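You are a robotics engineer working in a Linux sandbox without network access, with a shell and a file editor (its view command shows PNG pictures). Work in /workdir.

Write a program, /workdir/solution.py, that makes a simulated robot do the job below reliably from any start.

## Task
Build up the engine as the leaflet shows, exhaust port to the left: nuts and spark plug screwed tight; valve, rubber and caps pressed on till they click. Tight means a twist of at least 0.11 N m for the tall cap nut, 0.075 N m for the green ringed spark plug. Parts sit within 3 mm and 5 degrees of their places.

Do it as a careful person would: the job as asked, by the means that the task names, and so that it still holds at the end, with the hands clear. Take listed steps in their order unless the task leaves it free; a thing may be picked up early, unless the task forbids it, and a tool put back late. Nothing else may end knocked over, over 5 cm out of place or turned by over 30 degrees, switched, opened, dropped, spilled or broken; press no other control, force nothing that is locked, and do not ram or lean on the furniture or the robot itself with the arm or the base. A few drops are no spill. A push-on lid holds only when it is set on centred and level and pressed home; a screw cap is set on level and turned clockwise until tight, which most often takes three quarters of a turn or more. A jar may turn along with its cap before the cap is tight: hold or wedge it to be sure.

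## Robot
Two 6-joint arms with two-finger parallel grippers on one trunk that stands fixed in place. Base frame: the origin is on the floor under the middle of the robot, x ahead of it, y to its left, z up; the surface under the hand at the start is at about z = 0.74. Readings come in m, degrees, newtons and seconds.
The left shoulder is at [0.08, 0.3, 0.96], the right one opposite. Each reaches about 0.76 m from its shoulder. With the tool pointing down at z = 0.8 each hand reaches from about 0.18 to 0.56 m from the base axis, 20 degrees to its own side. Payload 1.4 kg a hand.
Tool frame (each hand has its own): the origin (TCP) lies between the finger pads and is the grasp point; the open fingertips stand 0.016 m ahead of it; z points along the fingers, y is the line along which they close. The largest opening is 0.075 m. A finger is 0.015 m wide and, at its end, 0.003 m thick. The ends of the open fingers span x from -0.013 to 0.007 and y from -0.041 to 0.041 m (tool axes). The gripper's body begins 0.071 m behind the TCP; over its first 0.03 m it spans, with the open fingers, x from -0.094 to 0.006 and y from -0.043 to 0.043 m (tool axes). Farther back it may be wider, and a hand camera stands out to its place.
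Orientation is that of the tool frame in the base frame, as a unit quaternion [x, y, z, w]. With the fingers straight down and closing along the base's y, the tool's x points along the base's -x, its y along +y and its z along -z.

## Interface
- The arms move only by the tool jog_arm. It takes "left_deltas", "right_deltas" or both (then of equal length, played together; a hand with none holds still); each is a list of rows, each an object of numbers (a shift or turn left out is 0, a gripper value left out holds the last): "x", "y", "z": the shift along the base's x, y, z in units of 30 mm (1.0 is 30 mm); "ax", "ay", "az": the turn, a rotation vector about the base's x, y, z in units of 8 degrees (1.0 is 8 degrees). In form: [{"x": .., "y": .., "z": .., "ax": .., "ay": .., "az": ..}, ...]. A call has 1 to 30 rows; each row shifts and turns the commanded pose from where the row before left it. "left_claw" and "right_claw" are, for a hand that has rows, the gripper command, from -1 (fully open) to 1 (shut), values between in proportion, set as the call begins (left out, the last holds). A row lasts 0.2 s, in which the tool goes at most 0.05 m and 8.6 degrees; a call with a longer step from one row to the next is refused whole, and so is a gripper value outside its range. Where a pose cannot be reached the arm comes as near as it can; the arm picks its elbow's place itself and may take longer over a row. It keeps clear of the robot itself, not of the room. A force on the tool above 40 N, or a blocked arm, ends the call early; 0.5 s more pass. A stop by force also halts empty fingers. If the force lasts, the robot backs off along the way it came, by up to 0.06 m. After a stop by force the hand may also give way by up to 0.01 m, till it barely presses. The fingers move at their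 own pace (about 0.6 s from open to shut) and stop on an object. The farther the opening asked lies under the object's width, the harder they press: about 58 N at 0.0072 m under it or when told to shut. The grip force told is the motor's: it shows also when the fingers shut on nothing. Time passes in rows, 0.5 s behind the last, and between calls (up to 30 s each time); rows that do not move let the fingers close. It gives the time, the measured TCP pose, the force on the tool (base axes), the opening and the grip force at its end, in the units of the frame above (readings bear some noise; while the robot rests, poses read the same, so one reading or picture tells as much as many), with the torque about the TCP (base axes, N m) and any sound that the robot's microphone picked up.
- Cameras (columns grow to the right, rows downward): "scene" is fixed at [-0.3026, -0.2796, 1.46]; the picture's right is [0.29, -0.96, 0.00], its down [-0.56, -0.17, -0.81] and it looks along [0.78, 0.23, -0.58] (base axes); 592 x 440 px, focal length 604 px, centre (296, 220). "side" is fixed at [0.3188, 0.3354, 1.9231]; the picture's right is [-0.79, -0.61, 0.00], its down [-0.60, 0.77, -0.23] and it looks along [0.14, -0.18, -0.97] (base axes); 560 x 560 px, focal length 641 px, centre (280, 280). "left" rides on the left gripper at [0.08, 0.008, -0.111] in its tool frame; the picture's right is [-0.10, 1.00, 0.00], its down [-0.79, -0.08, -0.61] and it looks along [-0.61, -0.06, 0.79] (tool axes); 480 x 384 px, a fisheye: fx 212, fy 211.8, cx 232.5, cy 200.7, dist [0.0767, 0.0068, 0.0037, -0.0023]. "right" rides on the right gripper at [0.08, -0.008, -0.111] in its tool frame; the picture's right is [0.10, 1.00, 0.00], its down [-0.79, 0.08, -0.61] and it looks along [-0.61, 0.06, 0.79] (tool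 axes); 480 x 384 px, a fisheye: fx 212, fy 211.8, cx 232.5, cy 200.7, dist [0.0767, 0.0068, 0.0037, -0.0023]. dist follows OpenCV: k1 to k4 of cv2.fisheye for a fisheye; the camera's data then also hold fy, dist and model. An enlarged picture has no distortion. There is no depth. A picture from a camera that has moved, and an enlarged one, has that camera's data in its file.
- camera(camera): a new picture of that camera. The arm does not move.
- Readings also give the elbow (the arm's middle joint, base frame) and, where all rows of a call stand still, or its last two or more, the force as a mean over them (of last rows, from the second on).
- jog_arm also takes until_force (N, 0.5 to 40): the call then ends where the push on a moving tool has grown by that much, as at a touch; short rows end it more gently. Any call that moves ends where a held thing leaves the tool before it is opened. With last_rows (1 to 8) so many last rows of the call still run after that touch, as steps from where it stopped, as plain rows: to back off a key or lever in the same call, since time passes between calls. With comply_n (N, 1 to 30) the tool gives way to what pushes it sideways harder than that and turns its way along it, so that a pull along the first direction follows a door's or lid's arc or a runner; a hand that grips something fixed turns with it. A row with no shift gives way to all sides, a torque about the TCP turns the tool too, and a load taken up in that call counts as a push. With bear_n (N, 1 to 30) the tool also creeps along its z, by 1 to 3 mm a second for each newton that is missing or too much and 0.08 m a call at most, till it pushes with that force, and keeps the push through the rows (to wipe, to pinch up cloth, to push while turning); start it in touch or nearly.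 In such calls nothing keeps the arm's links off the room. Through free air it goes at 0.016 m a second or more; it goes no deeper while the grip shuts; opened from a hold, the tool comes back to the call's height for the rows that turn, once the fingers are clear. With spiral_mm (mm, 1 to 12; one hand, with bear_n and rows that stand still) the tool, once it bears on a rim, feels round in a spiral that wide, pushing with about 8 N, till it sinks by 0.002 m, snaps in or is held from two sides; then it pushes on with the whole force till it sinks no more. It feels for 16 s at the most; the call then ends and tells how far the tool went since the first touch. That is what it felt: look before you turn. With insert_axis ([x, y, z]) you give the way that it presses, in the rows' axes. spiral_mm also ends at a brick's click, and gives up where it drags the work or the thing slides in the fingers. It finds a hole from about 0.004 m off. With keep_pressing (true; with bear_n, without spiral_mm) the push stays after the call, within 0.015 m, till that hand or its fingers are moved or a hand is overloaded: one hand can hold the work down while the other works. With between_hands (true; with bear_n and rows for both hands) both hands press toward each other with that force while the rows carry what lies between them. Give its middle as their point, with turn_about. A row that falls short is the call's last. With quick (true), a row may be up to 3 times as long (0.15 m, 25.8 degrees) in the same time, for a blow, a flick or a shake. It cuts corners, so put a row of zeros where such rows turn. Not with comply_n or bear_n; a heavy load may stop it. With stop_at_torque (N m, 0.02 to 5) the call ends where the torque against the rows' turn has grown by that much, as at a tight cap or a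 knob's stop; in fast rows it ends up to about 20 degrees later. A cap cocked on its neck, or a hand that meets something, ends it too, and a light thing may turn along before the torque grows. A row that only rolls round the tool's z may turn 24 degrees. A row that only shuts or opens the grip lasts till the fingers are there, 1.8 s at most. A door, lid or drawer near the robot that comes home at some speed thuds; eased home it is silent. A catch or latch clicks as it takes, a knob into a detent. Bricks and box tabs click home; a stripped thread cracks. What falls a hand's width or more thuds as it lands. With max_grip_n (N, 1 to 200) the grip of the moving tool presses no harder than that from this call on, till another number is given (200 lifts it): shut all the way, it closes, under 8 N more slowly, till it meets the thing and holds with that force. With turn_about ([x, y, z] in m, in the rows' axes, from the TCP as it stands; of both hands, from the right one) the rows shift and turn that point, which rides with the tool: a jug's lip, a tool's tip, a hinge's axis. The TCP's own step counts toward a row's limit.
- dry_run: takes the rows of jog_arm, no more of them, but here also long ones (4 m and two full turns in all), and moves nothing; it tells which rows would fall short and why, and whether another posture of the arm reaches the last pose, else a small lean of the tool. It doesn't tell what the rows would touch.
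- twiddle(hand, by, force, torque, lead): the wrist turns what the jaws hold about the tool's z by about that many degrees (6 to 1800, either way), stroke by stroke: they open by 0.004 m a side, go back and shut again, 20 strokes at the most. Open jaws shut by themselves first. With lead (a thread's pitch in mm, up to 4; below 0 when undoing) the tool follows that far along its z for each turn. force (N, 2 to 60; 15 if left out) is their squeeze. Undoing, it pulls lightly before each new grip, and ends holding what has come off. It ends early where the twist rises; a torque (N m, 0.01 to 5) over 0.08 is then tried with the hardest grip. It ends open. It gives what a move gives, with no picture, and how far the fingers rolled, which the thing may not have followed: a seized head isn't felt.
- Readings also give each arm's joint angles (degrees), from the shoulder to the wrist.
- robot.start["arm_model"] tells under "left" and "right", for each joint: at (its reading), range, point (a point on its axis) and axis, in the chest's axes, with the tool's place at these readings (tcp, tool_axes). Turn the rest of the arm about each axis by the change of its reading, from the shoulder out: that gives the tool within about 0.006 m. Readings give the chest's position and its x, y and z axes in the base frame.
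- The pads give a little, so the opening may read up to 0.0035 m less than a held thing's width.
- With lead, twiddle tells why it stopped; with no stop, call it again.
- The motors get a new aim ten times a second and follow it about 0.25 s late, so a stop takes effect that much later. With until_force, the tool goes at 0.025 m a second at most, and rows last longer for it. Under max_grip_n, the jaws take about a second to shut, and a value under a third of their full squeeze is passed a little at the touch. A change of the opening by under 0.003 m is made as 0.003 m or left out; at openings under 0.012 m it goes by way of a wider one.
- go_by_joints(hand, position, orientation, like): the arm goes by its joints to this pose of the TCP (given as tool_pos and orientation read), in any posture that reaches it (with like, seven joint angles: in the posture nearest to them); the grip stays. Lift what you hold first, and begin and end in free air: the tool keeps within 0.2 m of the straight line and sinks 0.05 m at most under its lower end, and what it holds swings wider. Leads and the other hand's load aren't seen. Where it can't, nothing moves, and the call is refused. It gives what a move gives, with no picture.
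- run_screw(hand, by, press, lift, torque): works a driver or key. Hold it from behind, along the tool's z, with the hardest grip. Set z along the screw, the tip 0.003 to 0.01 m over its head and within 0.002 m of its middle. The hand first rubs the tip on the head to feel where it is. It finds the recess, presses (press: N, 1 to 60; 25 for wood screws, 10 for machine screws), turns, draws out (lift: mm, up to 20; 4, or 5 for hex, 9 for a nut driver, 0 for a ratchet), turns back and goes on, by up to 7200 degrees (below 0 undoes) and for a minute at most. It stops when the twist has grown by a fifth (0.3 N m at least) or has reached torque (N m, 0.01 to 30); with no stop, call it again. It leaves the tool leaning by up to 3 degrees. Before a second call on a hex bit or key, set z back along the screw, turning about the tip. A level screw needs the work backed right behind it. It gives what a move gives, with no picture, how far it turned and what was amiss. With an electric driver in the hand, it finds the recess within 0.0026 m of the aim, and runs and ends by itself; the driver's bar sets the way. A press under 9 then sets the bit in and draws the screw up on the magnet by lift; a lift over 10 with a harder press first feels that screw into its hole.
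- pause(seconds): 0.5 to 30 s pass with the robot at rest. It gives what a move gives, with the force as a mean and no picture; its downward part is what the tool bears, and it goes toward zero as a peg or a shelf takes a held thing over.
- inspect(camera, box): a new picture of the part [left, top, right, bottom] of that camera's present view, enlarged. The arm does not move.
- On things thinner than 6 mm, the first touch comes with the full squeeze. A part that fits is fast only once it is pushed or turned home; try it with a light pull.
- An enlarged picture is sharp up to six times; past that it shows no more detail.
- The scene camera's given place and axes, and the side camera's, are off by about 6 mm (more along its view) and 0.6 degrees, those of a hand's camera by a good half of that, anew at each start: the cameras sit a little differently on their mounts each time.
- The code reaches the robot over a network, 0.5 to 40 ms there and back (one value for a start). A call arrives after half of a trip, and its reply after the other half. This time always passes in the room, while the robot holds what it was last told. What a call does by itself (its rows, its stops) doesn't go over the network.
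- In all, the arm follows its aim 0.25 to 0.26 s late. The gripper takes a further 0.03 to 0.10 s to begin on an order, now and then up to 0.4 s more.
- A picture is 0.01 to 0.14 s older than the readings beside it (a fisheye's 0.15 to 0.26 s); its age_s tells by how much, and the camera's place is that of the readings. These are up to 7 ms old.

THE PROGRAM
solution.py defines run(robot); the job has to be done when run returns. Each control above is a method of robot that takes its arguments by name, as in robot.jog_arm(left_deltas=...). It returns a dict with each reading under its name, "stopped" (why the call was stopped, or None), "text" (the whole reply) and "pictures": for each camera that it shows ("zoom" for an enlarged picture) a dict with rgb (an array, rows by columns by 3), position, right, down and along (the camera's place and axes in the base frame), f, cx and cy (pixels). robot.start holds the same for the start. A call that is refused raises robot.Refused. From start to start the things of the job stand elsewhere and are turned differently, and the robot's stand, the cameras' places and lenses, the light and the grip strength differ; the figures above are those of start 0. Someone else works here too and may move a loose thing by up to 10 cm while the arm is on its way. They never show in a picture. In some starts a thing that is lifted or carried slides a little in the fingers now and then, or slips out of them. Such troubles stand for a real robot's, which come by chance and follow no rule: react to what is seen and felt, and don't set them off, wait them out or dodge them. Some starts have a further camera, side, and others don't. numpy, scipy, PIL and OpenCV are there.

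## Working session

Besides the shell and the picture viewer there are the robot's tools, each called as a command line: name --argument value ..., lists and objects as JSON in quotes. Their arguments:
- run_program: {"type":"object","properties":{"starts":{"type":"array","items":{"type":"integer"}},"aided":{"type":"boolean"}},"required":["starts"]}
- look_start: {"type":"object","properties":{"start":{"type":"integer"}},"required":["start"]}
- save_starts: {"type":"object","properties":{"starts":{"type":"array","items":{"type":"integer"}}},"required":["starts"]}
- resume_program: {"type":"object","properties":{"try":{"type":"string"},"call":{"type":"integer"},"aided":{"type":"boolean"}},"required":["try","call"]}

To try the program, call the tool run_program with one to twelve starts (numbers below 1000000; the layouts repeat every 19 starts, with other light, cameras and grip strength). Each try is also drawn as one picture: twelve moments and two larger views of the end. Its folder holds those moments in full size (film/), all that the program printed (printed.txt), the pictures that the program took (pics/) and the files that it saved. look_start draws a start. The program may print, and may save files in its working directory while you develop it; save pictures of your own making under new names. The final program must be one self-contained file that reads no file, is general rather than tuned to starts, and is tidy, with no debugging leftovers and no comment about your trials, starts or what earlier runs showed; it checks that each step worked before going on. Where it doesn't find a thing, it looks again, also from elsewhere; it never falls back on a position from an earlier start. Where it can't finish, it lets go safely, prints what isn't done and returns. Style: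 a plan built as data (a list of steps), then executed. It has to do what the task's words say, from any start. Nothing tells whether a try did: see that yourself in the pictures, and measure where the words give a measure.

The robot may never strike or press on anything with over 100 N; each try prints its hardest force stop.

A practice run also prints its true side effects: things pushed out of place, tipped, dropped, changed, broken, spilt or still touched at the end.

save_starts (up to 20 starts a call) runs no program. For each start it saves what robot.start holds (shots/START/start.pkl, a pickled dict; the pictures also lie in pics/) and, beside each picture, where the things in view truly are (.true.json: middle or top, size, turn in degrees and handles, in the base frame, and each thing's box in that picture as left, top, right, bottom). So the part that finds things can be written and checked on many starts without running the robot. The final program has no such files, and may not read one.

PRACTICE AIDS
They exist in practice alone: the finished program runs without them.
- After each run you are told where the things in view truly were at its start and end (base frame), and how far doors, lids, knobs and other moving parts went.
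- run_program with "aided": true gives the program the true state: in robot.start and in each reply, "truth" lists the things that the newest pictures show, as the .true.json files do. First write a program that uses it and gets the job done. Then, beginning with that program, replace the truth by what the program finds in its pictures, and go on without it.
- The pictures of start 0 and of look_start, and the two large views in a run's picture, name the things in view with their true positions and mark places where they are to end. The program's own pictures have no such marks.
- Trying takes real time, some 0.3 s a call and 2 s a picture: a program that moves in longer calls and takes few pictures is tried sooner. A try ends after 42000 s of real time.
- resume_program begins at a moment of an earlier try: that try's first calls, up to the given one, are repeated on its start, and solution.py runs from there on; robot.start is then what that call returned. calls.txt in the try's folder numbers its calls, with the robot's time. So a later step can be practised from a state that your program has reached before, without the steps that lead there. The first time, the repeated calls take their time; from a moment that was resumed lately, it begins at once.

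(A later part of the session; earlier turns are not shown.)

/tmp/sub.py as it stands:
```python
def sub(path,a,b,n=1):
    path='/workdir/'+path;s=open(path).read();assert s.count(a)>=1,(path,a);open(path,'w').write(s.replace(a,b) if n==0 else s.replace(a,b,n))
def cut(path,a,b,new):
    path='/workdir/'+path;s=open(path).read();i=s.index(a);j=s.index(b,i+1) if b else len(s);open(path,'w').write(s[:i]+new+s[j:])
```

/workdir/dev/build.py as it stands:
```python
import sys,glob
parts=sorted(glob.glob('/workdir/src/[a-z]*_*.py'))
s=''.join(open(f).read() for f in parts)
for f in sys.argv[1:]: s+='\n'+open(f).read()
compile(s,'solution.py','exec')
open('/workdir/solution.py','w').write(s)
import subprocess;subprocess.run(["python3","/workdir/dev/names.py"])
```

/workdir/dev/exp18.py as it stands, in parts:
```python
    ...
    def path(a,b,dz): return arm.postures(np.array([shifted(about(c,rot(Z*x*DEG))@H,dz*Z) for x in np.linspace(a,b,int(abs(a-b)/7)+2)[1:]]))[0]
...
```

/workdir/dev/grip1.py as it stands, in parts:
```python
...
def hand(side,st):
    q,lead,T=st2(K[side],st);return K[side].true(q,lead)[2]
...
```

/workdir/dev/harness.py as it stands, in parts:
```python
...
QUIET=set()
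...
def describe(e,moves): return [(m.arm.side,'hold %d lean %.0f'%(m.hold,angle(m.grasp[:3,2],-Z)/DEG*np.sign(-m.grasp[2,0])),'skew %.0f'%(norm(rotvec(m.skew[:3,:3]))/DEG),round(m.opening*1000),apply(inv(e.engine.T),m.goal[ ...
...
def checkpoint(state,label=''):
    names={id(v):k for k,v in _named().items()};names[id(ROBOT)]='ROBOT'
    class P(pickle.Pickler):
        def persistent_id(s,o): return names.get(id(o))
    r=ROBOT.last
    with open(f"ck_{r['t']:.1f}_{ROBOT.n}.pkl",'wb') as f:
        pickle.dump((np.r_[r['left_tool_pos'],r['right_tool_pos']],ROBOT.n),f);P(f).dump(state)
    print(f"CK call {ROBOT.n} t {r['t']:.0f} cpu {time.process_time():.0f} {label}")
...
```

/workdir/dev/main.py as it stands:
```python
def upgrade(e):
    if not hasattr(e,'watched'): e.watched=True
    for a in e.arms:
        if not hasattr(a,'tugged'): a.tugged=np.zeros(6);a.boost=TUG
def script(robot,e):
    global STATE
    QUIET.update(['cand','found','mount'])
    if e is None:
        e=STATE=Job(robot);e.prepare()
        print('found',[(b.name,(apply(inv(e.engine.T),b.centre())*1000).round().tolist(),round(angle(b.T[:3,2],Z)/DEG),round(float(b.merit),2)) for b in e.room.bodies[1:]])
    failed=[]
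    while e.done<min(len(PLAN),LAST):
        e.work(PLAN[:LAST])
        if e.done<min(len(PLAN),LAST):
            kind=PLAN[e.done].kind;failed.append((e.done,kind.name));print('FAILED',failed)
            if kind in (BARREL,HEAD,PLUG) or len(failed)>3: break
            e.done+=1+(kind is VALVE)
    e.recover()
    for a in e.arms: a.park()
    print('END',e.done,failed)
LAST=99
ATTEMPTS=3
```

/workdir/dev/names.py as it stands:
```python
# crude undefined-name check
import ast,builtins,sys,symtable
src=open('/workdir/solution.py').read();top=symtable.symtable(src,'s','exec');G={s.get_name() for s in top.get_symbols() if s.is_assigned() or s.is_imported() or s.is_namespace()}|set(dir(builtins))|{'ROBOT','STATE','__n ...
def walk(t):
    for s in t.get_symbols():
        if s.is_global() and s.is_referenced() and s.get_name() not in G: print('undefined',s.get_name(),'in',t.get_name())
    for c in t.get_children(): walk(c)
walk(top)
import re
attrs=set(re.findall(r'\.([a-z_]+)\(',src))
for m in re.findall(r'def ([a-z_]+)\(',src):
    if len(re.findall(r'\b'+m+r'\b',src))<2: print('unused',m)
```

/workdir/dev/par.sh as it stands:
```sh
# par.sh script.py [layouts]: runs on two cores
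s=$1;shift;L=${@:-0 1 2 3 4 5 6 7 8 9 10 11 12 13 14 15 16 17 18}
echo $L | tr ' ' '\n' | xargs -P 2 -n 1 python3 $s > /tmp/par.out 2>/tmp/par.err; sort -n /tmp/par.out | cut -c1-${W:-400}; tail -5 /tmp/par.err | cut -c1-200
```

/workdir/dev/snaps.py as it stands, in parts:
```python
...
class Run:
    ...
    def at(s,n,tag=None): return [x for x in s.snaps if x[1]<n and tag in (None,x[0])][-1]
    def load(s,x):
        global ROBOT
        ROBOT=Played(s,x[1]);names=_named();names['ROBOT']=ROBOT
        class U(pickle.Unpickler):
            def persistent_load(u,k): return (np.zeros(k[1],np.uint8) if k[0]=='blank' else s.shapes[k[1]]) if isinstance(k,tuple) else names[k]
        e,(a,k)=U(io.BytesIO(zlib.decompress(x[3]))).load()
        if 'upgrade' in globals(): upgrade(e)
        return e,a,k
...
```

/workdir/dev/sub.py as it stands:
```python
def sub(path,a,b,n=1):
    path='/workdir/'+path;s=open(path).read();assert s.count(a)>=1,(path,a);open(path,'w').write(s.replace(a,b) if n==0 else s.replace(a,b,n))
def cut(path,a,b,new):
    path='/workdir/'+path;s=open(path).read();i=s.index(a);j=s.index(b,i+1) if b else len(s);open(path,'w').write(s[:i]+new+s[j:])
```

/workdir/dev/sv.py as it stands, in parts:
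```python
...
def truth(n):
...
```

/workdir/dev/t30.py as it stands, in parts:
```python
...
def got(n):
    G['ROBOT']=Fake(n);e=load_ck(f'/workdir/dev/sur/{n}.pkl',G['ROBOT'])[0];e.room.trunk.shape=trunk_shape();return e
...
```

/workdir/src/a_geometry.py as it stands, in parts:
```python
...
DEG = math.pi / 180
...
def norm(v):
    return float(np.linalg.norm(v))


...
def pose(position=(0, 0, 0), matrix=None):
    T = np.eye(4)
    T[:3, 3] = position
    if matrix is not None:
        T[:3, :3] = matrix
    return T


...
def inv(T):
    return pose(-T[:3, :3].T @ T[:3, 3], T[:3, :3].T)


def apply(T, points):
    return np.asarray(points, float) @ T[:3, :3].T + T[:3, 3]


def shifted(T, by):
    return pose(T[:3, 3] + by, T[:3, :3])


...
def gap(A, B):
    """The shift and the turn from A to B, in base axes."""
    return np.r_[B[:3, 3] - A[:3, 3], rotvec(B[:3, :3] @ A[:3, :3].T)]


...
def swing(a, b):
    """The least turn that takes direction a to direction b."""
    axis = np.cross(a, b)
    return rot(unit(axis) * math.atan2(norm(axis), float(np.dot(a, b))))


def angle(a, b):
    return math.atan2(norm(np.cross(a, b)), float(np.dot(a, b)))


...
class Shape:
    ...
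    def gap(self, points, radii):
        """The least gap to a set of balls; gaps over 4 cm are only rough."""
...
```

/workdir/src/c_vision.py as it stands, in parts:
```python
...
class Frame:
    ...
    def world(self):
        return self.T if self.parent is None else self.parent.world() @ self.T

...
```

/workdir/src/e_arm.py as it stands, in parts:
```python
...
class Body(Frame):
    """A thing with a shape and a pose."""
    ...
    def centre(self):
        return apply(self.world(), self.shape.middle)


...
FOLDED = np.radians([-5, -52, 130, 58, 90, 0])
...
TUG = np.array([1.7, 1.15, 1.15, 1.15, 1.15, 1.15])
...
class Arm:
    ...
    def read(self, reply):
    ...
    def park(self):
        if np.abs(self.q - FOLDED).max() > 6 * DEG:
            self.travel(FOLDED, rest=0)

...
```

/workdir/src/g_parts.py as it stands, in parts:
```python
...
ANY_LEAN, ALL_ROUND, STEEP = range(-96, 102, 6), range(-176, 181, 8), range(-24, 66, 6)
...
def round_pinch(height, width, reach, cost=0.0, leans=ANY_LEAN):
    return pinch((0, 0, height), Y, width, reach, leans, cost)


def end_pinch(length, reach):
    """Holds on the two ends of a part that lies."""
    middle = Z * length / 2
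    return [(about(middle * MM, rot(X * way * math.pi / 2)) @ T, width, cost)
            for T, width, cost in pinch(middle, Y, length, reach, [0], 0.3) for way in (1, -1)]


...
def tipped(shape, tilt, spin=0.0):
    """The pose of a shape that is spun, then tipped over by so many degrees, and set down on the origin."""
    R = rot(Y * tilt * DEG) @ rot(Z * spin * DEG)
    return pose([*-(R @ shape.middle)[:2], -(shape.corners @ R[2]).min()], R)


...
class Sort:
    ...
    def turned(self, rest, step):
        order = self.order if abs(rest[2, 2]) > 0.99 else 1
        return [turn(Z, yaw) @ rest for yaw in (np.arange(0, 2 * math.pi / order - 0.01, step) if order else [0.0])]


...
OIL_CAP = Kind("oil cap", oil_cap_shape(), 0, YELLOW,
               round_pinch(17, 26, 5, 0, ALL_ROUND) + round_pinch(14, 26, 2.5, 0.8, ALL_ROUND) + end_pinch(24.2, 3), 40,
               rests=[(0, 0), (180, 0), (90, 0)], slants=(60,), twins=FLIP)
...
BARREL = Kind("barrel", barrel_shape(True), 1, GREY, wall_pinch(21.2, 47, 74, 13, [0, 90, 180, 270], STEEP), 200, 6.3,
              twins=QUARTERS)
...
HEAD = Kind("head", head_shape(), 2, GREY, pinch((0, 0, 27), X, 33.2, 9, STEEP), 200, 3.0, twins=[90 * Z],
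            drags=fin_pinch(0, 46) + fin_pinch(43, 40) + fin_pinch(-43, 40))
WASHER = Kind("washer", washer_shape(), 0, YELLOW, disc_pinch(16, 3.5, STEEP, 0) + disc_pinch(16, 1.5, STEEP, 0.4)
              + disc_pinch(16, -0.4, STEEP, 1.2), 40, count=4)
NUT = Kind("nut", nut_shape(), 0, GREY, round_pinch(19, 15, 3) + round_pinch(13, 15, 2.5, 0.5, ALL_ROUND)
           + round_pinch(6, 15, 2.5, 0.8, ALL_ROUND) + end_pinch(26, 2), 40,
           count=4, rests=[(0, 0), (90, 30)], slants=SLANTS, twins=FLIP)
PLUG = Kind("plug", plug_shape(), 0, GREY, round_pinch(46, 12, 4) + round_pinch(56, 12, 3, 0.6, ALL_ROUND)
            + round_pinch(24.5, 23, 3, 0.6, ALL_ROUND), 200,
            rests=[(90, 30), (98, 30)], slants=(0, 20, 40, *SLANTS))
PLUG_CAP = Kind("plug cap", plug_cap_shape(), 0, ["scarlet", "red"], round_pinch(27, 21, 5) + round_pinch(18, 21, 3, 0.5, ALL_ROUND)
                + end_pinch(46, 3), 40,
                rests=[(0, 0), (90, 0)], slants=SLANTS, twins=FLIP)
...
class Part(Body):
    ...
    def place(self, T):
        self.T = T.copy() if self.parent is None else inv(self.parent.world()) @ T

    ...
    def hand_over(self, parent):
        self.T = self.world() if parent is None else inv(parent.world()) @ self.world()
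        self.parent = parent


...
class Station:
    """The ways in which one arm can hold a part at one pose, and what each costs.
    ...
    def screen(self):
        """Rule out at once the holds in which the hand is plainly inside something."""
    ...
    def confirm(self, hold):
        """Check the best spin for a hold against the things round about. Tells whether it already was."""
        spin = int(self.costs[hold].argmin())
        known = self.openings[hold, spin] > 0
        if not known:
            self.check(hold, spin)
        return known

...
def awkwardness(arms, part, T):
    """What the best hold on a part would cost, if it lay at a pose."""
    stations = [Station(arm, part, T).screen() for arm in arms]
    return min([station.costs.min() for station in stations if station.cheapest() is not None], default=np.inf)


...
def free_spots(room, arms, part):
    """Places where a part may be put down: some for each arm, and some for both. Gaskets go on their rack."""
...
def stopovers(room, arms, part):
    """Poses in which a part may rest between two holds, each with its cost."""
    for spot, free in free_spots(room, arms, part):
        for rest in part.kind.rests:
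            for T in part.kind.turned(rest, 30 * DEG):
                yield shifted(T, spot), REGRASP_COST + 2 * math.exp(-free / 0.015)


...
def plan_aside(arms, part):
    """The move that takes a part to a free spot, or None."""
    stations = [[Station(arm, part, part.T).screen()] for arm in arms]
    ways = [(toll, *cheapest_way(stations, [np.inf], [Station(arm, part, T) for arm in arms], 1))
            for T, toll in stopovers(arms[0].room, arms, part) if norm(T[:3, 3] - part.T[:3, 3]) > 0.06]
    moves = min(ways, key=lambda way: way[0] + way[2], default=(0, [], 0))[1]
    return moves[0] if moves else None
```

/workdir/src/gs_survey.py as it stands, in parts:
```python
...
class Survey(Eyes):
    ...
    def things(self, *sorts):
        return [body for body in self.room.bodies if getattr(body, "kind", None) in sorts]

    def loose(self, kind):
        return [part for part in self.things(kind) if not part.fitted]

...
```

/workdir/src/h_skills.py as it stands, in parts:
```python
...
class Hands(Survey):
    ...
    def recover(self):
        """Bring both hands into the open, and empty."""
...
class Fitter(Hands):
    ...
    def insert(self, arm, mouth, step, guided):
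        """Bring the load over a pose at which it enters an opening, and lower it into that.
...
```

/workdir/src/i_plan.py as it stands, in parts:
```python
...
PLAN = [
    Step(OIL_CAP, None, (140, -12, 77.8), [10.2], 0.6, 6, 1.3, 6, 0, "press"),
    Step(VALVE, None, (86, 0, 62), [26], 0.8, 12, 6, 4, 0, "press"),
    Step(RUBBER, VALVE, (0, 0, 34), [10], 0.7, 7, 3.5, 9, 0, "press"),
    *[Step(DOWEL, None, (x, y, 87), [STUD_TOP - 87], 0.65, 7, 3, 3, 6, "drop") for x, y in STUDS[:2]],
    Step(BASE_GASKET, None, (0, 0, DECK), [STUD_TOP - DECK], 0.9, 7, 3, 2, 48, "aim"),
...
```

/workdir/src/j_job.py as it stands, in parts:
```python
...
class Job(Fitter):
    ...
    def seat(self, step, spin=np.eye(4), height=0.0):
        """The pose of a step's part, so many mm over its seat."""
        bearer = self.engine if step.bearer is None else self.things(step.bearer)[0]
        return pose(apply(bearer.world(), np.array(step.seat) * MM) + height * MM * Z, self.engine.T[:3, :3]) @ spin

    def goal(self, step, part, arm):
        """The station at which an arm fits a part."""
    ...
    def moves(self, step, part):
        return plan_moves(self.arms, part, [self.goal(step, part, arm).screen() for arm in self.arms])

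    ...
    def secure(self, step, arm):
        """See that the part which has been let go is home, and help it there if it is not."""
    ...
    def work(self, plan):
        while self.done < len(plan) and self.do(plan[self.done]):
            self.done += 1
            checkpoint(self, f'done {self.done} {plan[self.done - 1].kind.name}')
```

```bash
cd /workdir; cat src/gs_survey.py
```

```text
# ---------------------------------------------------------------- finding the things on the bench

FIXTURES = [BLOCK, BOARD, RACK, LEAFLET]
BIG_THINGS = [[BLOCK, BOARD], [BASE_GASKET], [HEAD_GASKET], [RACK], [BARREL, HEAD], [LEAFLET]]
SMALL_THINGS = [[OIL_CAP, WASHER], [PLUG_CAP], [VALVE, RUBBER, PLUG], [NUT, DOWEL]]


class Survey(Eyes):
    """Looking over the bench."""

    def __init__(self, robot):
        super().__init__(robot)
        self.eyes = []

    def things(self, *sorts):
        return [body for body in self.room.bodies if getattr(body, "kind", None) in sorts]

    def loose(self, kind):
        return [part for part in self.things(kind) if not part.fitted]

    def nearest_arm(self, point):
        return min(self.arms, key=lambda arm: norm(arm.linkage.foot - point))

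    def bench_cells(self):
        grid = np.array(list(itertools.product(np.arange(-0.54, 0.53, 0.025), np.arange(-0.25, 0.33, 0.025))))
        cells = apply(self.engine.T, level(grid, 0.01))
        return cells[(cells[:, 0] > 0.18) & (self.engine.shape.distance(level(grid, 0.014)) > 0.003)]

    def scan(self, cells, times, far=(0.33, 0.45)):
        """Pictures that show each of these points from so many sides. The camera shuns the places of earlier scans."""
        wanted, tries, sides, earlier = np.full(len(cells), times), np.zeros(len(cells)), [], self.eyes
        apart = np.linalg.norm(cells[:, None] - cells, axis=2)

        def want(eyes):
            return sum(6 * np.exp(-np.sum((eyes - eye) ** 2, 1) / 0.12 ** 2) for eye in earlier)

        for _ in range(6 * times):
            worth = wanted * (tries < times)
            if worth.sum() < max(len(cells) / 30, 1):
                return
            chosen = np.argmax((apart < 0.2) @ worth * (worth > 0))
            target = cells[chosen]
            tries[apart[chosen] < 0.09] += 1
            arm = self.nearest_arm(target)
            arm.other.park()
            covers = self.covers(arm) + [self.room.trunk]
            if not arm.face(target, far, (45, 90), want, lambda eye: unhidden(eye, target[None], covers)[0]):
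                continue
            views = [arm.picture(target, 0.3)]
            earlier.append(views[0].eye())
            way = earlier[-1] - cells
            local = apply(inv(views[0].frame.world()), cells)
            todo = (wanted > 0) & (np.linalg.norm(way, axis=1) < 0.55) & (unit(way)[:, 2] > 0.6)
            todo &= np.all(np.abs(local[:, :2]) < local[:, 2:] * [1.3, 1.0], axis=1)
            for side in sides:
                todo &= np.sum(side * unit(way), 1) < math.cos(15 * DEG)
            todo[todo] = unhidden(earlier[-1], cells[todo], covers + views[0].covers)
            todo &= past_balls(earlier[-1], cells, views[0].limbs)
            sides.append(np.zeros_like(cells))
            while todo.any() and len(views) < 9:
                gain = (apart < 0.1) @ (todo * 1.0) * todo
                if gain.max() < 6 and len(views) > 1:
                    break
                views.append(arm.picture(cells[todo & (apart[gain.argmax()] < 0.1)].mean(0), 0.11))
                shown = todo & views[-1].inside(views[-1].project(cells), 25)
                wanted[shown] -= 1
                sides[-1][shown] = unit(way[shown])
                todo[shown], todo[gain.argmax()] = False, False
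            yield from views

    def close_views(self, part, count):
        """A wide and a close picture of a part from each of so many sides; one of them shows an end of it."""
        point, radius, axis, ways = part.centre(), part.shape.radius, part.world()[:3, 2], []
        ring = point + level(np.vstack([polygon(0.7 * radius, 6), [0, 0]]), 0)

        def want(eyes):
            way = unit(eyes - point)
            return sum((5 * np.exp(-np.sum((way - old) ** 2, 1) / 0.35 ** 2) for old in ways), 3 * np.maximum(0.6 - abs(way @ axis), 0))

        for _ in range(count):
            for share, arm in itertools.product((0.8, 0.4), sorted(self.arms, key=lambda one: norm(one.linkage.foot - point))):
                covers = [body for body in self.room.bodies if body.shape.distance(apply(inv(body.world()), point[None]))[0] > 0
                          and body is not part] + [self.room.trunk]
                arm.other.park()
                if arm.face(point, (0.17 + radius, 0.3 + radius), (40, 90), want, lambda eye: unhidden(eye, ring, covers).mean() > share):
                    yield from (arm.picture(point, 0.2), arm.picture(point, radius + 0.025))
                    ways.append(unit(apply(arm.hand.T, arm.mount[:3, 3]) - point))
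                    break

    def hints(self):
        """Where things are likely to be, going by those that have been found."""
        hints = []
        for board in self.things(BOARD):
            hints += [(WASHER, board.T @ pose((x * MM, y * MM, 0.015))) for x, y in WASHER_RIBS]
            hints += [(NUT, board.T @ pose((x * MM, y * MM, 0.008))) for x, y in PEGS[:4]]
        for gasket in self.loose(BASE_GASKET) + self.loose(HEAD_GASKET):
            hints += [(RACK, pose((*gasket.T[:2, 3], TABLE), rot(Z * (heading(gasket.T[:3, 0]) + k * math.pi / 2))) @ pose(0.06 * X))
                      for k in range(4)]
        return hints

    def finder(self, views):
        for arm in self.arms:
            if arm.bench is None and any(view.arm is arm for view in views):
                arm.bench = bench_tint([view for view in views if view.arm is arm], self.bench_cells())
        return Finder(self.room, views)

    def survey(self, cells, far=(0.33, 0.45)):
        """Look over these points of the bench for all the things that are not yet known."""
        views = list(self.scan(cells, 2, far))
        self.room.bodies = [body for body in self.room.bodies if body.name != "unknown"]
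        finder = self.finder(views)
        for groups in (BIG_THINGS, SMALL_THINGS):
            for group in groups:
                wanted = [sort for sort in group for _ in range(sort.count - len(self.things(sort)))]
                if wanted:
                    finder.find(wanted, self.hints())
            if groups is BIG_THINGS:
                finder.align(self.things(*FIXTURES))

    def find_port(self, barrel, views):
        """Turn the barrel by quarter turns, till its exhaust port is where the pictures show it."""
        evidence, quarters = np.zeros(4), [turn(Z, k * math.pi / 2) for k in range(4)]
        for view in views:
            bare = Body("barrel", BARE_BARREL, barrel.T)
            covers = [bare] + [body for body in self.room.bodies if body is not barrel]
            fit([(view, bare)], [bare.doubt(2 * MM, 0.5 * DEG)], covers, reach=4 * MM)
            for k, quarter in enumerate(quarters):
                port = Body("port", PORT, bare.T @ quarter)
                match, edges = fit([(view, port)], [port.doubt(0.2 * MM, 0.1 * DEG)], covers, MM)[0]
                evidence[k] += (match - 0.55) * edges
            trace('port', evidence)
            if evidence.max() > max(np.sort(evidence)[-2], 0) + 25:
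                break
        barrel.T = barrel.T @ quarters[evidence.argmax()]

    def look_at(self, part):
        """Find a loose part anew from close by, however it lies. Gives None if it is not there."""
        further = self.close_views(part, 5)
        views = list(itertools.islice(further, 4))
        if not views:
            return part
        self.room.bodies.remove(part)
        finder = self.finder(views)
        finder.align([body for body in self.things(*FIXTURES) if norm(body.centre() - part.centre()) < 0.25])
        found = finder.find([part.kind], [(part.kind, part.T)], [part.centre()])
        if found and found[0].merit < 0.8:
            self.room.bodies.remove(found.pop())
        if found and part.kind is BARREL:
            self.find_port(found[0], itertools.islice(itertools.chain(views, further), 1, None, 2))
        for view in views[1::2]: show(view, found, 'look at')
        trace('look at', part.name, [(gap(part.T, new.T) * np.repeat([1000, 1 / DEG], 3), round(float(new.merit), 2)) for new in found])
        return found[0] if found else None

    def search(self, kind, last):
        """Look for a part round the place where it was last known to be, and then all over the bench."""
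        cells = self.bench_cells()
        nearby = [] if last is None else [(cells[np.linalg.norm((cells - last)[:, :2], axis=1) < 0.15], (0.26, 0.38))]
        for area, far in nearby + [(cells, (0.33, 0.45)), (cells, (0.26, 0.36))]:
            self.survey(area, far)
            for part in self.loose(kind):
                part = self.look_at(part)
                if part is not None:
                    return part
        raise Trouble(f"no {kind.name} is to be found")
```

```bash
cd /workdir/dev; cat > t71.py <<'EOF'
exec(open('snaps.py').read())
import time
def loc(e,p): return (apply(inv(e.engine.T),p.centre())*1000).round().tolist()
R=Run('066_start7');x=R.at(101,'moves');e,a,k=R.load(x);p=a[1]
print(loc(e,p),p.centre(),angle(p.T[:3,2],Z)/DEG,p.shunned if np.isscalar(p.shunned) else p.shunned.max(),len(p.kind.holds))
for b in e.room.bodies:
    if b is not p and norm(b.centre()-p.centre())<.2: print(b.name,loc(e,b), b.shape.gap(apply(inv(b.world()),apply(p.T,p.shape.skin[:,:3])),p.shape.skin[:,3])*1000)
for arm in e.arms:
    print(arm.side,norm((p.centre()-arm.linkage.foot)[:2]))
    s=Station(arm,p,p.T);print(np.isfinite(s.costs).sum());s.screen();print(np.isfinite(s.costs).sum())
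    for h in range(len(s.costs)):
        while not s.confirm(h) and s.costs[h].min()<np.inf: pass
        if s.costs[h].min()<np.inf: print(h,round(angle(p.kind.holds[h][:3,2],-Z)/DEG*np.sign(-p.kind.holds[h][2,0])),round(s.costs[h].min(),1),end='; ')
    print()
EOF
timeout 550 python3 t71.py; grep -n "oil cap" ../runs/066_start7/log.txt | head; cat ../shots/7/pics/*side*.true.json | head -c 600
```

```text
[209.0, -87.0, 12.0] [ 0.29 -0.14  0.75] 179.89304382659185 0.0 92
engine [55.0, 0.0, 92.0] 9.919396174434628
block [330.0, 10.0, 14.0] 44.94823540690286
plug cap [215.0, -136.0, 10.0] 11.629050597548485
nut [120.0, -93.0, 8.0] 61.43352688544746
nut [49.0, -110.0, 15.0] 133.77353565751443
washer [84.0, -182.0, 16.0] 135.32645695736872
left 0.4996406593125171
178
119
0 -176 1.0; 1 -168 1.0; 2 -160 1.2; 42 160 3.0; 43 168 2.8; 44 176 1.7; 45 -176 0.9; 46 -168 0.6; 47 -160 0.6; 48 -152 0.6; 49 -144 0.8; 50 -136 0.8; 86 152 2.7; 87 160 2.5; 88 168 1.7; 89 176 1.1; 
right 0.27805578083434623
271
171
0 -176 0.8; 1 -168 1.1; 2 -160 1.3; 41 152 2.3; 42 160 1.7; 43 168 1.0; 44 176 0.7; 45 -176 0.7; 46 -168 0.7; 47 -160 0.7; 48 -152 0.8; 49 -144 1.2; 86 152 1.8; 87 160 1.2; 88 168 0.8; 89 176 0.7; 
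3:found [('block', [330.0, 9.0, 14.0], 0, 1.12), ('board', [10.0, -155.0, 7.0], 0, 1.04), ('base gasket', [-206.0, -183.0, 15.0], 0, 1.1), ('head gasket', [-326.0, -193.0, 14.0], 0, 1.08), ('rack', [-265.0, -187.0, 7.0], 0, 0.99), ('barrel', [-162.0, 16.0, 37.0], 0, 1.2), ('head', [-327.0, -8.0, 16.0], 0, 1.16), ('leaflet', [-281.0, 284.0, 133.0], 0, 1.05), ('oil cap', [210.0, -88.0, 12.0], 180, 1.19), ('washer', [-66.0, -182.0, 16.0], 0, 1.07), ('washer', [84.0, -182.0, 16.0], 0, 1.07), ('washer', [-16.0, -182.0, 16.0], 0, 1.06), ('washer', [34.0, -182.0, 16.0], 0, 1.0), ('plug cap', [215.0, -136.0, 10.0], 90, 1.26), ('valve', [277.0, 247.0, 22.0], 0, 1.23), ('rubber', [85.0, 175.0, 15.0], 0, 1.13), ('plug', [53.0, 242.0, 11.0], 89, 1.02), ('nut', [-183.0, -98.0, 6.0], 90, 1.17), ('dowel', [-120.0, -107.0, 16.0], 0, 1.11), ('nut', [49.0, -110.0, 15.0], 90, 1.08), ('nut', [-48.0, -236.0, 6.0], 90, 1.08), ('nut', [120.0, -93.0, 8.0], 90, 1.06), ('dowel', [-37.0, -82.0, 8.0], 0, 1.05)]
4:100 look at oil cap [(array([ 1.21, -0.37,  0.15, -0.34,  0.06, -0.01]), 1.21)]
5:100 plan oil cap inf []
6:oil cap: no hand can get at the oil cap
8:106 look at oil cap [(array([-1.35, -0.01,  0.01,  0.16,  0.14, -0.02]), 1.22)]
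9:106 plan oil cap inf []
10:oil cap: no hand can get at the oil cap
12:112 look at oil cap [(array([ 0.23, -0.08, -0.15, -0.15, -0.16,  0.01]), 1.21)]
13:112 plan oil cap inf []
14:oil cap: no hand can get at the oil cap
{"time_s": 0.0, "things": [{"name": "base gasket", "centre": [0.51, 0.216, 0.755], "size": [0.086, 0.086, 0.002], "yaw": -130.0, "tilt": 0, "foot_top_z": [0.754, 0.755], "box": [240, 316, 288, 363]}, {"name": "copper head gasket", "centre": [0.587, 0.308, 0.755], "size": [0.08, 0.08, 0.002], "yaw": -130.0, "tilt": 0, "foot_top_z": [0.754, 0.755], "box": [178, 322, 221, 366]}, {"name": "finned barrel", "centre": [0.619, 0.046, 0.777], "size": [0.115, 0.094, 0.074], "yaw": -25.0, "tilt": 0, "foot_top_z": [0.74, 0.814], "box": [258, 196, 319, 267]}, {"name": "cylinder head", "centre": [0.718, 0.1
```

```bash
cd /workdir/dev; cat > t71.py <<'EOF'
exec(open('snaps.py').read())
import time
def loc(e,p): return (apply(inv(e.engine.T),p.centre())*1000).round().tolist()
R=Run('066_start7');x=R.at(101,'moves');e,a,k=R.load(x);p=a[1]
def able(s):
    s.screen();o=[]
    for h in range(len(s.costs)):
        while not s.confirm(h) and s.costs[h].min()<np.inf: pass
        if s.costs[h].min()<np.inf: o.append(f"{h}:{round(angle(p.kind.holds[h][:3,2],-Z)/DEG*np.sign(-p.kind.holds[h][2,0]))}/{s.costs[h].min():.1f}")
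    return ' '.join(o)
for arm in e.arms: print('goal',arm.side,able(e.goal(PLAN[0],p,arm)))
sp=free_spots(e.room,e.arms,p);print([(s.round(2),round(f*1000)) for s,f in sp])
for spot,f in sp[:3]:
  for rest in p.kind.rests[2:]:
    for T in p.kind.turned(rest,90*DEG):
        print(spot.round(2),able(Station(e.arms[1],p,shifted(T,spot))))
EOF
timeout 550 python3 t71.py
```

```text
goal left 13:-72/4.0 14:-64/3.3 15:-56/2.7 16:-48/2.2 17:-40/2.5 18:-32/2.9 25:24/1.8 26:32/1.9 27:40/2.3 30:64/3.1 31:72/3.2 32:80/4.5 62:-40/3.7 63:-32/3.9 70:24/2.3 71:32/2.3 72:40/2.8
goal right 13:-72/3.7 14:-64/3.0 15:-56/2.3 16:-48/1.7 17:-40/1.5 18:-32/1.3 19:-24/1.1 20:-16/0.9 21:-8/0.7 22:0/0.6 23:8/0.7 24:16/1.0 25:24/1.4 26:32/1.9 27:40/2.3 30:64/3.3 31:72/3.4 62:-40/3.0 63:-32/2.5 64:-24/2.0 65:-16/1.6 66:-8/1.3 67:0/1.1 68:8/1.2 69:16/1.5 70:24/1.9 71:32/2.3 72:40/2.8
[(array([ 0.22, -0.18,  0.74]), 38), (array([ 0.23, -0.05,  0.74]), 28), (array([ 0.43, -0.49,  0.74]), 42), (array([ 0.29, -0.1 ,  0.74]), 16), (array([ 0.22, -0.13,  0.74]), 13), (array([ 0.4 , -0.55,  0.74]), 103), (array([ 0.29, -0.16,  0.74]), 21), (array([0.61, 0.19, 0.74]), 44), (array([ 0.48, -0.29,  0.74]), 64), (array([ 0.32, -0.2 ,  0.74]), 21), (array([0.52, 0.08, 0.74]), 15), (array([ 0.48, -0.34,  0.74]), 42), (array([ 0.36, -0.23,  0.74]), 21), (array([0.52, 0.14, 0.74]), 8), (array([ 0.34, -0.6 ,  0.74]), 154)]
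[ 0.22 -0.18  0.74] 31:72/0.8 32:80/0.4 33:88/0.3 76:72/1.0 77:80/0.6 78:88/0.5 90:0/1.0 91:0/0.2
[ 0.22 -0.18  0.74] 9:-104/0.8 10:-96/1.4 11:-88/1.9 30:64/0.3 31:72/0.1 32:80/0.1 33:88/0.1 34:96/0.1 35:104/0.2 36:112/0.4 37:120/0.5 38:128/0.7 53:-112/2.7 54:-104/1.1 55:-96/1.6 56:-88/2.1 57:-80/4.2 75:64/0.6 76:72/0.5 77:80/0.5 78:88/0.5 79:96/0.5 80:104/0.6 81:112/0.8 82:120/0.9 83:128/1.1 90:0/0.5
[ 0.22 -0.18  0.74] 8:-112/1.8 9:-104/0.2 10:-96/0.1 53:-112/2.2 54:-104/0.6 55:-96/0.5 56:-88/1.6 90:0/0.2 91:0/1.0
[ 0.22 -0.18  0.74] 8:-112/0.2 9:-104/0.1 10:-96/0.1 11:-88/0.1 12:-80/0.2 13:-72/0.3 14:-64/0.5 15:-56/0.6 31:72/1.8 32:80/0.9 33:88/1.5 34:96/2.2 52:-120/2.0 53:-112/0.5 54:-104/0.5 55:-96/0.5 56:-88/0.5 57:-80/0.6 58:-72/0.7 59:-64/0.8 60:-56/1.0 61:-48/2.2 76:72/1.8 77:80/1.2 78:88/1.9 79:96/2.4 80:104/4.4 91:0/0.5
[ 0.23 -0.05  0.74] 30:64/0.4 31:72/0.2 32:80/0.1 33:88/0.3 58:-72/6.3 75:64/0.7 76:72/0.5 77:80/0.5 78:88/0.5 91:0/0.2
[ 0.23 -0.05  0.74] 29:56/1.2 30:64/0.4 31:72/0.2 32:80/0.1 33:88/0.0 34:96/0.0 35:104/0.0 36:112/0.1 37:120/0.1 38:128/0.2 39:136/0.5 74:56/1.5 75:64/0.7 76:72/0.5 77:80/0.5 78:88/0.4 79:96/0.4 80:104/0.4 81:112/0.4 82:120/0.5 83:128/0.6 84:136/0.9 90:0/0.3
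[ 0.23 -0.05  0.74] 7:-120/1.3 8:-112/0.2 9:-104/0.1 10:-96/0.1 53:-112/0.6 54:-104/0.5 55:-96/0.5 56:-88/1.6 90:0/0.2
[ 0.23 -0.05  0.74] 7:-120/0.5 8:-112/0.1 9:-104/0.1 10:-96/0.0 11:-88/0.0 12:-80/0.0 13:-72/0.1 14:-64/0.1 15:-56/0.2 16:-48/0.4 52:-120/0.9 53:-112/0.6 54:-104/0.5 55:-96/0.4 56:-88/0.4 57:-80/0.4 58:-72/0.4 59:-64/0.5 60:-56/0.5 61:-48/0.6 91:0/0.3
[ 0.43 -0.49  0.74] 32:80/1.0 33:88/0.2 34:96/0.1 35:104/0.0 36:112/0.0 37:120/0.1 38:128/0.1 39:136/0.1 77:80/1.4 78:88/0.6 79:96/0.4 80:104/0.4 81:112/0.4 82:120/0.4 83:128/0.4 84:136/0.4 90:0/0.2 91:0/1.3
[ 0.43 -0.49  0.74] 7:-120/0.8 8:-112/0.7 9:-104/0.2 10:-96/0.1 11:-88/0.1 12:-80/0.1 13:-72/0.1 14:-64/0.1 15:-56/0.2 16:-48/0.5 17:-40/1.2 31:72/1.6 32:80/1.4 33:88/1.1 34:96/1.4 52:-120/1.1 53:-112/1.0 54:-104/0.6 55:-96/0.5 56:-88/0.5 57:-80/0.5 58:-72/0.5 59:-64/0.5 60:-56/0.5 61:-48/0.7 62:-40/1.2 76:72/1.8 77:80/1.6 78:88/1.4 79:96/1.8 90:0/0.2
[ 0.43 -0.49  0.74] 9:-104/1.6 10:-96/0.3 11:-88/0.1 12:-80/0.0 13:-72/0.0 14:-64/0.0 15:-56/0.1 16:-48/0.1 17:-40/0.1 55:-96/0.8 56:-88/0.5 57:-80/0.4 58:-72/0.4 59:-64/0.4 60:-56/0.4 61:-48/0.4 62:-40/0.5 90:0/1.3 91:0/0.2
[ 0.43 -0.49  0.74] 8:-112/2.5 9:-104/1.4 10:-96/1.1 11:-88/1.3 12:-80/2.0 30:64/0.8 31:72/0.7 32:80/0.2 33:88/0.1 34:96/0.1 35:104/0.1 36:112/0.1 37:120/0.1 38:128/0.2 39:136/0.3 53:-112/2.0 54:-104/1.7 55:-96/1.4 56:-88/1.6 57:-80/2.3 75:64/1.0 76:72/0.9 77:80/0.6 78:88/0.5 79:96/0.5 80:104/0.5 81:112/0.5 82:120/0.5 83:128/0.6 84:136/0.8 91:0/0.2
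```

```bash
cd /workdir/dev; sed -i 's/if len(P)<25: out.append(f.stroke{len(P)\*5-5}.)/if len(P)<17: out.append(f"stroke{len(P)*7.5-7.5}")/' t62.py; grep -n stroke t62.py; cat > t72.py <<'EOF'
exec(open('t30.py').read())
for n in map(int,sys.argv[1:]):
    e=got(n);e.__class__=Job;e.tips=None
    for a in e.arms: a.q=FOLDED;a.load=None
    p=e.loose(OIL_CAP)[0];p.shunned=0.
    if angle(p.T[:3,2],Z)<1: continue
    m,c=e.moves(PLAN[0],p);print(n,round(angle(p.T[:3,2],Z)/DEG),round(c,1),describe(e,m))
EOF
W=500 bash par.sh t72.py
```

```text
26:                a,P=e.stroke(p,e.seat(s),THREADS[s.kind])
27:                if len(P)<17: out.append(f"stroke{len(P)*7.5-7.5}")
14 90 2.5 [('right', 'hold 15 lean -56', 'skew 0', 40, [0.14, -0.01, 0.08], 1.0)]
17 179 inf []
Traceback (most recent call last):
  File "/workdir/dev/t72.py", line 5, in <module>
    p=e.loose(OIL_CAP)[0];p.shunned=0.
      ~~~~~~~~~~~~~~~~^^^
IndexError: list index out of range
```

```bash
cd /workdir/dev; cat > t73.py <<'EOF'
from sv import *
import collections
for n in range(19):
    T=truth(n);d=collections.defaultdict(list)
    for t in T:
        if t['tilt']>3: d[t['name']].append(int(t['tilt']))
    print(n,dict(d),'absent',[k for k in ('oil cap','valve','rubber','plug','plug cap') if k not in [t['name'] for t in T]])
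EOF
python3 t73.py; grep -n "def oil_cap_shape" -A8 ../src/b_shapes.py; grep -n "^FINGER" -A3 ../src/b_shapes.py | head -30;  grep -n "PALM_BALLS" -B1 -A6 ../src/b_shapes.py | head -50
```

```text
0 {'nut': [90, 90, 90, 127], 'plug': [89], 'plug cap': [90]} absent ['oil cap', 'valve', 'rubber']
1 {'nut': [90, 90, 90], 'plug': [87], 'plug cap': [90]} absent ['oil cap', 'valve', 'rubber']
2 {'nut': [90, 115, 90, 90], 'plug': [90], 'plug cap': [90]} absent ['oil cap', 'valve', 'rubber']
3 {'nut': [90, 90, 90], 'plug': [90], 'plug cap': [90]} absent ['oil cap', 'valve', 'rubber']
4 {'nut': [90, 90, 90], 'plug': [90], 'plug cap': [90]} absent ['oil cap', 'valve', 'rubber']
5 {'nut': [90, 90, 90, 90], 'plug': [90], 'plug cap': [90]} absent ['oil cap', 'valve', 'rubber']
6 {'nut': [90], 'plug': [90], 'plug cap': [90]} absent ['oil cap']
7 {'nut': [90, 90, 90, 90], 'plug': [90], 'plug cap': [90]} absent ['oil cap', 'valve', 'rubber']
8 {'nut': [90, 90, 90, 90], 'plug': [98], 'plug cap': [90]} absent ['oil cap', 'valve', 'rubber']
9 {'nut': [115, 90, 90], 'plug': [90], 'plug cap': [90]} absent ['oil cap', 'valve', 'rubber']
10 {'nut': [90, 90, 90, 113], 'plug': [90], 'plug cap': [88]} absent ['oil cap', 'valve', 'rubber']
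11 {'nut': [90, 90, 90, 90], 'plug cap': [90]} absent ['oil cap', 'valve', 'rubber']
12 {'nut': [75, 90, 90], 'plug': [90], 'plug cap': [90]} absent ['oil cap', 'valve', 'rubber']
13 {'nut': [90, 90, 90, 112], 'plug': [38], 'plug cap': [90]} absent ['oil cap', 'valve', 'rubber']
14 {'nut': [90, 90, 75, 90], 'plug': [98], 'plug cap': [90]} absent ['oil cap', 'valve', 'rubber']
15 {'nut': [90, 90, 90], 'plug': [90], 'plug cap': [90]} absent ['oil cap', 'valve', 'rubber']
16 {'nut': [90, 90, 90, 90], 'plug': [106], 'plug cap': [90]} absent ['oil cap', 'valve', 'rubber']
17 {'nut': [90, 72, 90, 90], 'plug': [98], 'plug cap': [90]} absent ['oil cap', 'valve', 'rubber']
18 {'nut': [90, 90, 90, 90], 'plug': [98], 'plug cap': [88]} absent ['oil cap', 'rubber']
51:def oil_cap_shape():
52-    s = Shape(1.0)
53-    s.lathe([(6.8, 0), (8, 1.2), (8, 10.2)], "yellow")
54-    s.ring(8.05, 6.3)
55-    s.ring(8.05, 3.7)
56-    s.lathe([(13, 10.2), (13, 22.2), (11, 24.2)], "yellow")
57-    return s.finish()
58-
59-
212:FINGER = np.array([(16, -5.5, -0.1, 2.8), (-10.8, -29.7, 0.7, 7.5), (-28, -45.5, 1.8, 14.7), (-40, -62, 2.6, 19.7),
213-                   (-46, -77, 3.0, 22.2), (-50, -96, 3.0, 24), (-59, -96, 3.0, 25)])
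214:FINGER_EDGE = 5.5
215-
216-
217-def finger_shape(side):
--
256:FINGER_BALLS = finger_balls()
257-PALM_BALLS = np.array([(x, y, -74, 14) for x in (-84, -64, -44, -24, -4) for y in (-32, -11, 11, 32)]
258-                      + [(-43.5, 0, z, 32) for z in (-100, -125, -150, -175)] + [(-80, 0, -95, 18)]
259-                      + [(x, 0, -124, 10) for x in (0, 18, 36, 54, 70)] + [(88, 0, -121, 21)]) * MM
260:FINGERS, PALM, CAMERA = {side: finger_shape(side) for side in (1, -1)}, palm_shape(), camera_shape()
261-
262-
256-FINGER_BALLS = finger_balls()
257:PALM_BALLS = np.array([(x, y, -74, 14) for x in (-84, -64, -44, -24, -4) for y in (-32, -11, 11, 32)]
258-                      + [(-43.5, 0, z, 32) for z in (-100, -125, -150, -175)] + [(-80, 0, -95, 18)]
259-                      + [(x, 0, -124, 10) for x in (0, 18, 36, 54, 70)] + [(88, 0, -121, 21)]) * MM
260-FINGERS, PALM, CAMERA = {side: finger_shape(side) for side in (1, -1)}, palm_shape(), camera_shape()
261-
262-
```

```bash
cd /workdir; cat > /tmp/e5.py <<'EOF'
import sys;sys.path.insert(0,'/workdir/dev')
from sub import *
sub('src/g_parts.py','''    """Poses in which a part may rest between two holds, each with its cost."""
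    for spot, free in free_spots(room, arms, part):
        for rest in part.kind.rests:
''','''    """Poses in which a part may be left between two holds, each with its cost. One that stands on its head
    may be let go so far tipped over that it falls on its side."""
    rests = part.kind.rests + [tipped(part.shape, 108)] * int(part.T[2, 2] < -0.9)
    for spot, free in free_spots(room, arms, part):
        for rest in rests:
''')
sub('src/g_parts.py','''round_pinch(17, 26, 5, 0, ALL_ROUND) + round_pinch(14, 26, 2.5, 0.8, ALL_ROUND) + end_pinch(24.2, 3), 40,''','''round_pinch(17, 26, 5, 0, ALL_ROUND) + round_pinch(14.5, 26, 3, 0.8, ALL_ROUND) + end_pinch(24.2, 3), 40,''')
EOF
python3 /tmp/e5.py; cd dev; python3 t70.py | head -1; python3 t72.py 17 14
```

```text
oil 8.218359880392745 [('right', 'hold 49 lean -144', 'skew 0', 35, [0.49, 0.28, 0.02], -0.3), ('right', 'hold 14 lean -64', 'skew 0', 40, [0.14, -0.01, 0.08], 1.0)] 3.5552384853363037
17 179 13.5 [('left', 'hold 47 lean -160', 'skew 0', 40, [-0.27, -0.2, 0.02], -1.0), ('left', 'hold 50 lean -136', 'skew 0', 40, [-0.23, -0.2, 0.02], -0.3), ('left', 'hold 14 lean -64', 'skew 0', 40, [0.14, -0.01, 0.08], 1.0)]
14 90 2.5 [('right', 'hold 15 lean -56', 'skew 0', 40, [0.14, -0.01, 0.08], 1.0)]
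```

```bash
cd /workdir/dev; python3 build.py harness.py main.py; cat > t74.py <<'EOF'
exec(open('t30.py').read())
import time
for n in map(int,sys.argv[1:]):
    e=got(n);e.__class__=Job;e.tips=None;out=[];t0=time.time()
    for a in e.arms: a.q=FOLDED;a.load=None
    for b in e.room.bodies:
        if isinstance(b,Part): b.shunned=0.
    for s in PLAN[:6]:
        if e.loose(s.kind) and (not s.bearer or e.things(s.bearer)): p=e.loose(s.kind)[0];p.T=e.seat(s);p.fitted=True
    tall = [Body("ghost", step.kind.shape, e.seat(step)) for step in PLAN if step.kind.weight]
    for part in e.loose(NUT) + e.loose(WASHER) + e.loose(PLUG) + e.loose(PLUG_CAP):
        bodies, now = e.room.bodies, awkwardness(e.arms, part, part.T)
        e.room.bodies = [body for body in bodies if body not in e.things(BARREL, HEAD)] + tall
        later = awkwardness(e.arms, part, part.T)
        e.room.bodies = bodies
        if later>3: out.append(f"{part.name}{tuple(int(x) for x in apply(inv(e.engine.T),part.centre())*1000)} {now:.1f}>{later:.1f}"+(' aside=%s'%bool(plan_aside(e.arms,part)) if later>now+3 else ''))
    print(n,'%.0fs'%(time.time()-t0),'; '.join(out))
EOF
nohup sh -c 'W=600 bash par.sh t74.py > /tmp/t74.out; W=600 bash par.sh t62.py > /tmp/t62.out' >/dev/null 2>&1 &
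cd ../runs; for s in 066_start*; do echo $s $(grep "^CK" $s/log.txt | grep -E "placed (nut|plug)|done 13" | awk '{print $3":"$8$9$10}' | head -8 | tr '\n' ' '); done
```

```text
undefined SNAP in restore
unused __getattr__
unused pack
066_start0 1172:done13washer 1263:placednut 1761:placednut
066_start1
066_start10 1358:done13washer 1552:placednut 2296:placednut 2505:placednut 2620:placedplug 2745:placedplugcap
066_start12 1142:done13washer
066_start13 1831:done13washer 1960:placednut 2161:placednut 2289:placednut
066_start16 1709:done13washer 1771:placednut 2095:placednut 2230:placednut
066_start2
066_start3
066_start5
066_start7 950:done13washer 1034:placednut 1158:placednut 1494:placednut 1687:placednut 2100:placedplugcap
066_start8 1595:done13washer 1695:placednut 1899:placednut 2355:placednut 2825:placedplug
066_start9
```

```bash
cd /workdir/dev; cat > exp28.py <<'EOF'
def upgrade(e):
    if not hasattr(e,'watched'): e.watched=True
    for a in e.arms:
        if not hasattr(a,'tugged'): a.tugged=np.zeros(6);a.boost=TUG
        a.adrift=True
def script(robot,e):
    QUIET.update(['cand','found','mount'])
    step=PLAN[e.done]
    e.secure(step,min(e.arms,key=lambda a:norm(a.hand.T[:3,3]-e.part.centre())))
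    T, seat = e.part.world(), e.seat(step)
    e.part.place(pose(seat[:3,3], swing(T[:3, 2], Z) @ T[:3, :3]));e.part.hand_over(e.engine);e.part.fitted=True
    e.done+=1;checkpoint(e,'secured')
    e.work(PLAN[:e.done+1])
    e.recover()
    for a in e.arms: a.park()
    print('END',e.done)
ATTEMPTS=3
EOF
python3 build.py harness.py exp28.py
```

```text
undefined SNAP in restore
unused prepare
unused __getattr__
unused pack
```

resume_program --try "066_start7" --call 1034

```text
start 7: the program ran to its end; ended at 1881 s after 377 calls; force stops 0; side effects: none; picture: runs/068_start7/film.png
truly, at the start (base frame, m): base gasket middle [0.51, 0.216, 0.755], turned -130.0 degrees; copper head gasket middle [0.587, 0.308, 0.755], turned -130.0 degrees; finned barrel middle [0.619, 0.046, 0.777], turned -25.0 degrees; cylinder head middle [0.718, 0.178, 0.756], turned -17.0 degrees; hollow dowel middle [0.503, 0.104, 0.756], turned -8.0 degrees; hollow dowel middle [0.462, 0.028, 0.748], turned -111.0 degrees; thick washer middle [0.412, 0.118, 0.756], turned -135.0 degrees; thick washer middle [0.377, 0.083, 0.756], turned -135.0 degrees; thick washer middle [0.342, 0.047, 0.756], turned -135.0 degrees; thick washer middle [0.306, 0.012, 0.756], turned -135.0 degrees; tall cap nut middle [0.554, 0.142, 0.747], turned 17.0 degrees; tall cap nut middle [0.361, 0.144, 0.747], turned 163.0 degrees; tall cap nut middle [0.382, -0.013, 0.754], turned 96.0 degrees; tall cap nut middle [0.344, -0.076, 0.747], turned 162.0 degrees; green ringed spark plug middle [0.629, -0.266, 0.75], turned -47.0 degrees; plug cap middle [0.246, -0.113, 0.75], turned -67.0 degrees
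truly, at the end (base frame, m): base gasket middle [0.494, -0.057, 0.833], turned -135.0 degrees; copper head gasket middle [0.495, -0.056, 0.898], turned -135.0 degrees; finned barrel middle [0.503, -0.049, 0.86], turned -135.0 degrees; cylinder head middle [0.495, -0.056, 0.915], turned -135.0 degrees; hollow dowel middle [0.495, -0.016, 0.835], turned -22.0 degrees; hollow dowel middle [0.495, -0.098, 0.835], turned -57.0 degrees; thick washer middle [0.536, -0.056, 0.912], turned -86.0 degrees; thick washer middle [0.454, -0.057, 0.912], turned -61.0 degrees; thick washer middle [0.495, -0.097, 0.912], turned -53.0 degrees; thick washer middle [0.495, -0.015, 0.912], turned -69.0 degrees; tall cap nut middle [0.554, 0.142, 0.747], turned 17.0 degrees; tall cap nut middle [0.495, -0.016, 0.926], turned 12.0 degrees; tall cap nut middle [0.495, -0.098, 0.926], turned 133.0 degrees; tall cap nut middle [0.344, -0.076, 0.747], turned 162.0 degrees; green ringed spark plug middle [0.629, -0.266, 0.75], turned -47.0 degrees; plug cap middle [0.246, -0.113, 0.75], turned -67.0 degrees
CK call 1409 t 1876 cpu 17 done 15 nut
END 15
```

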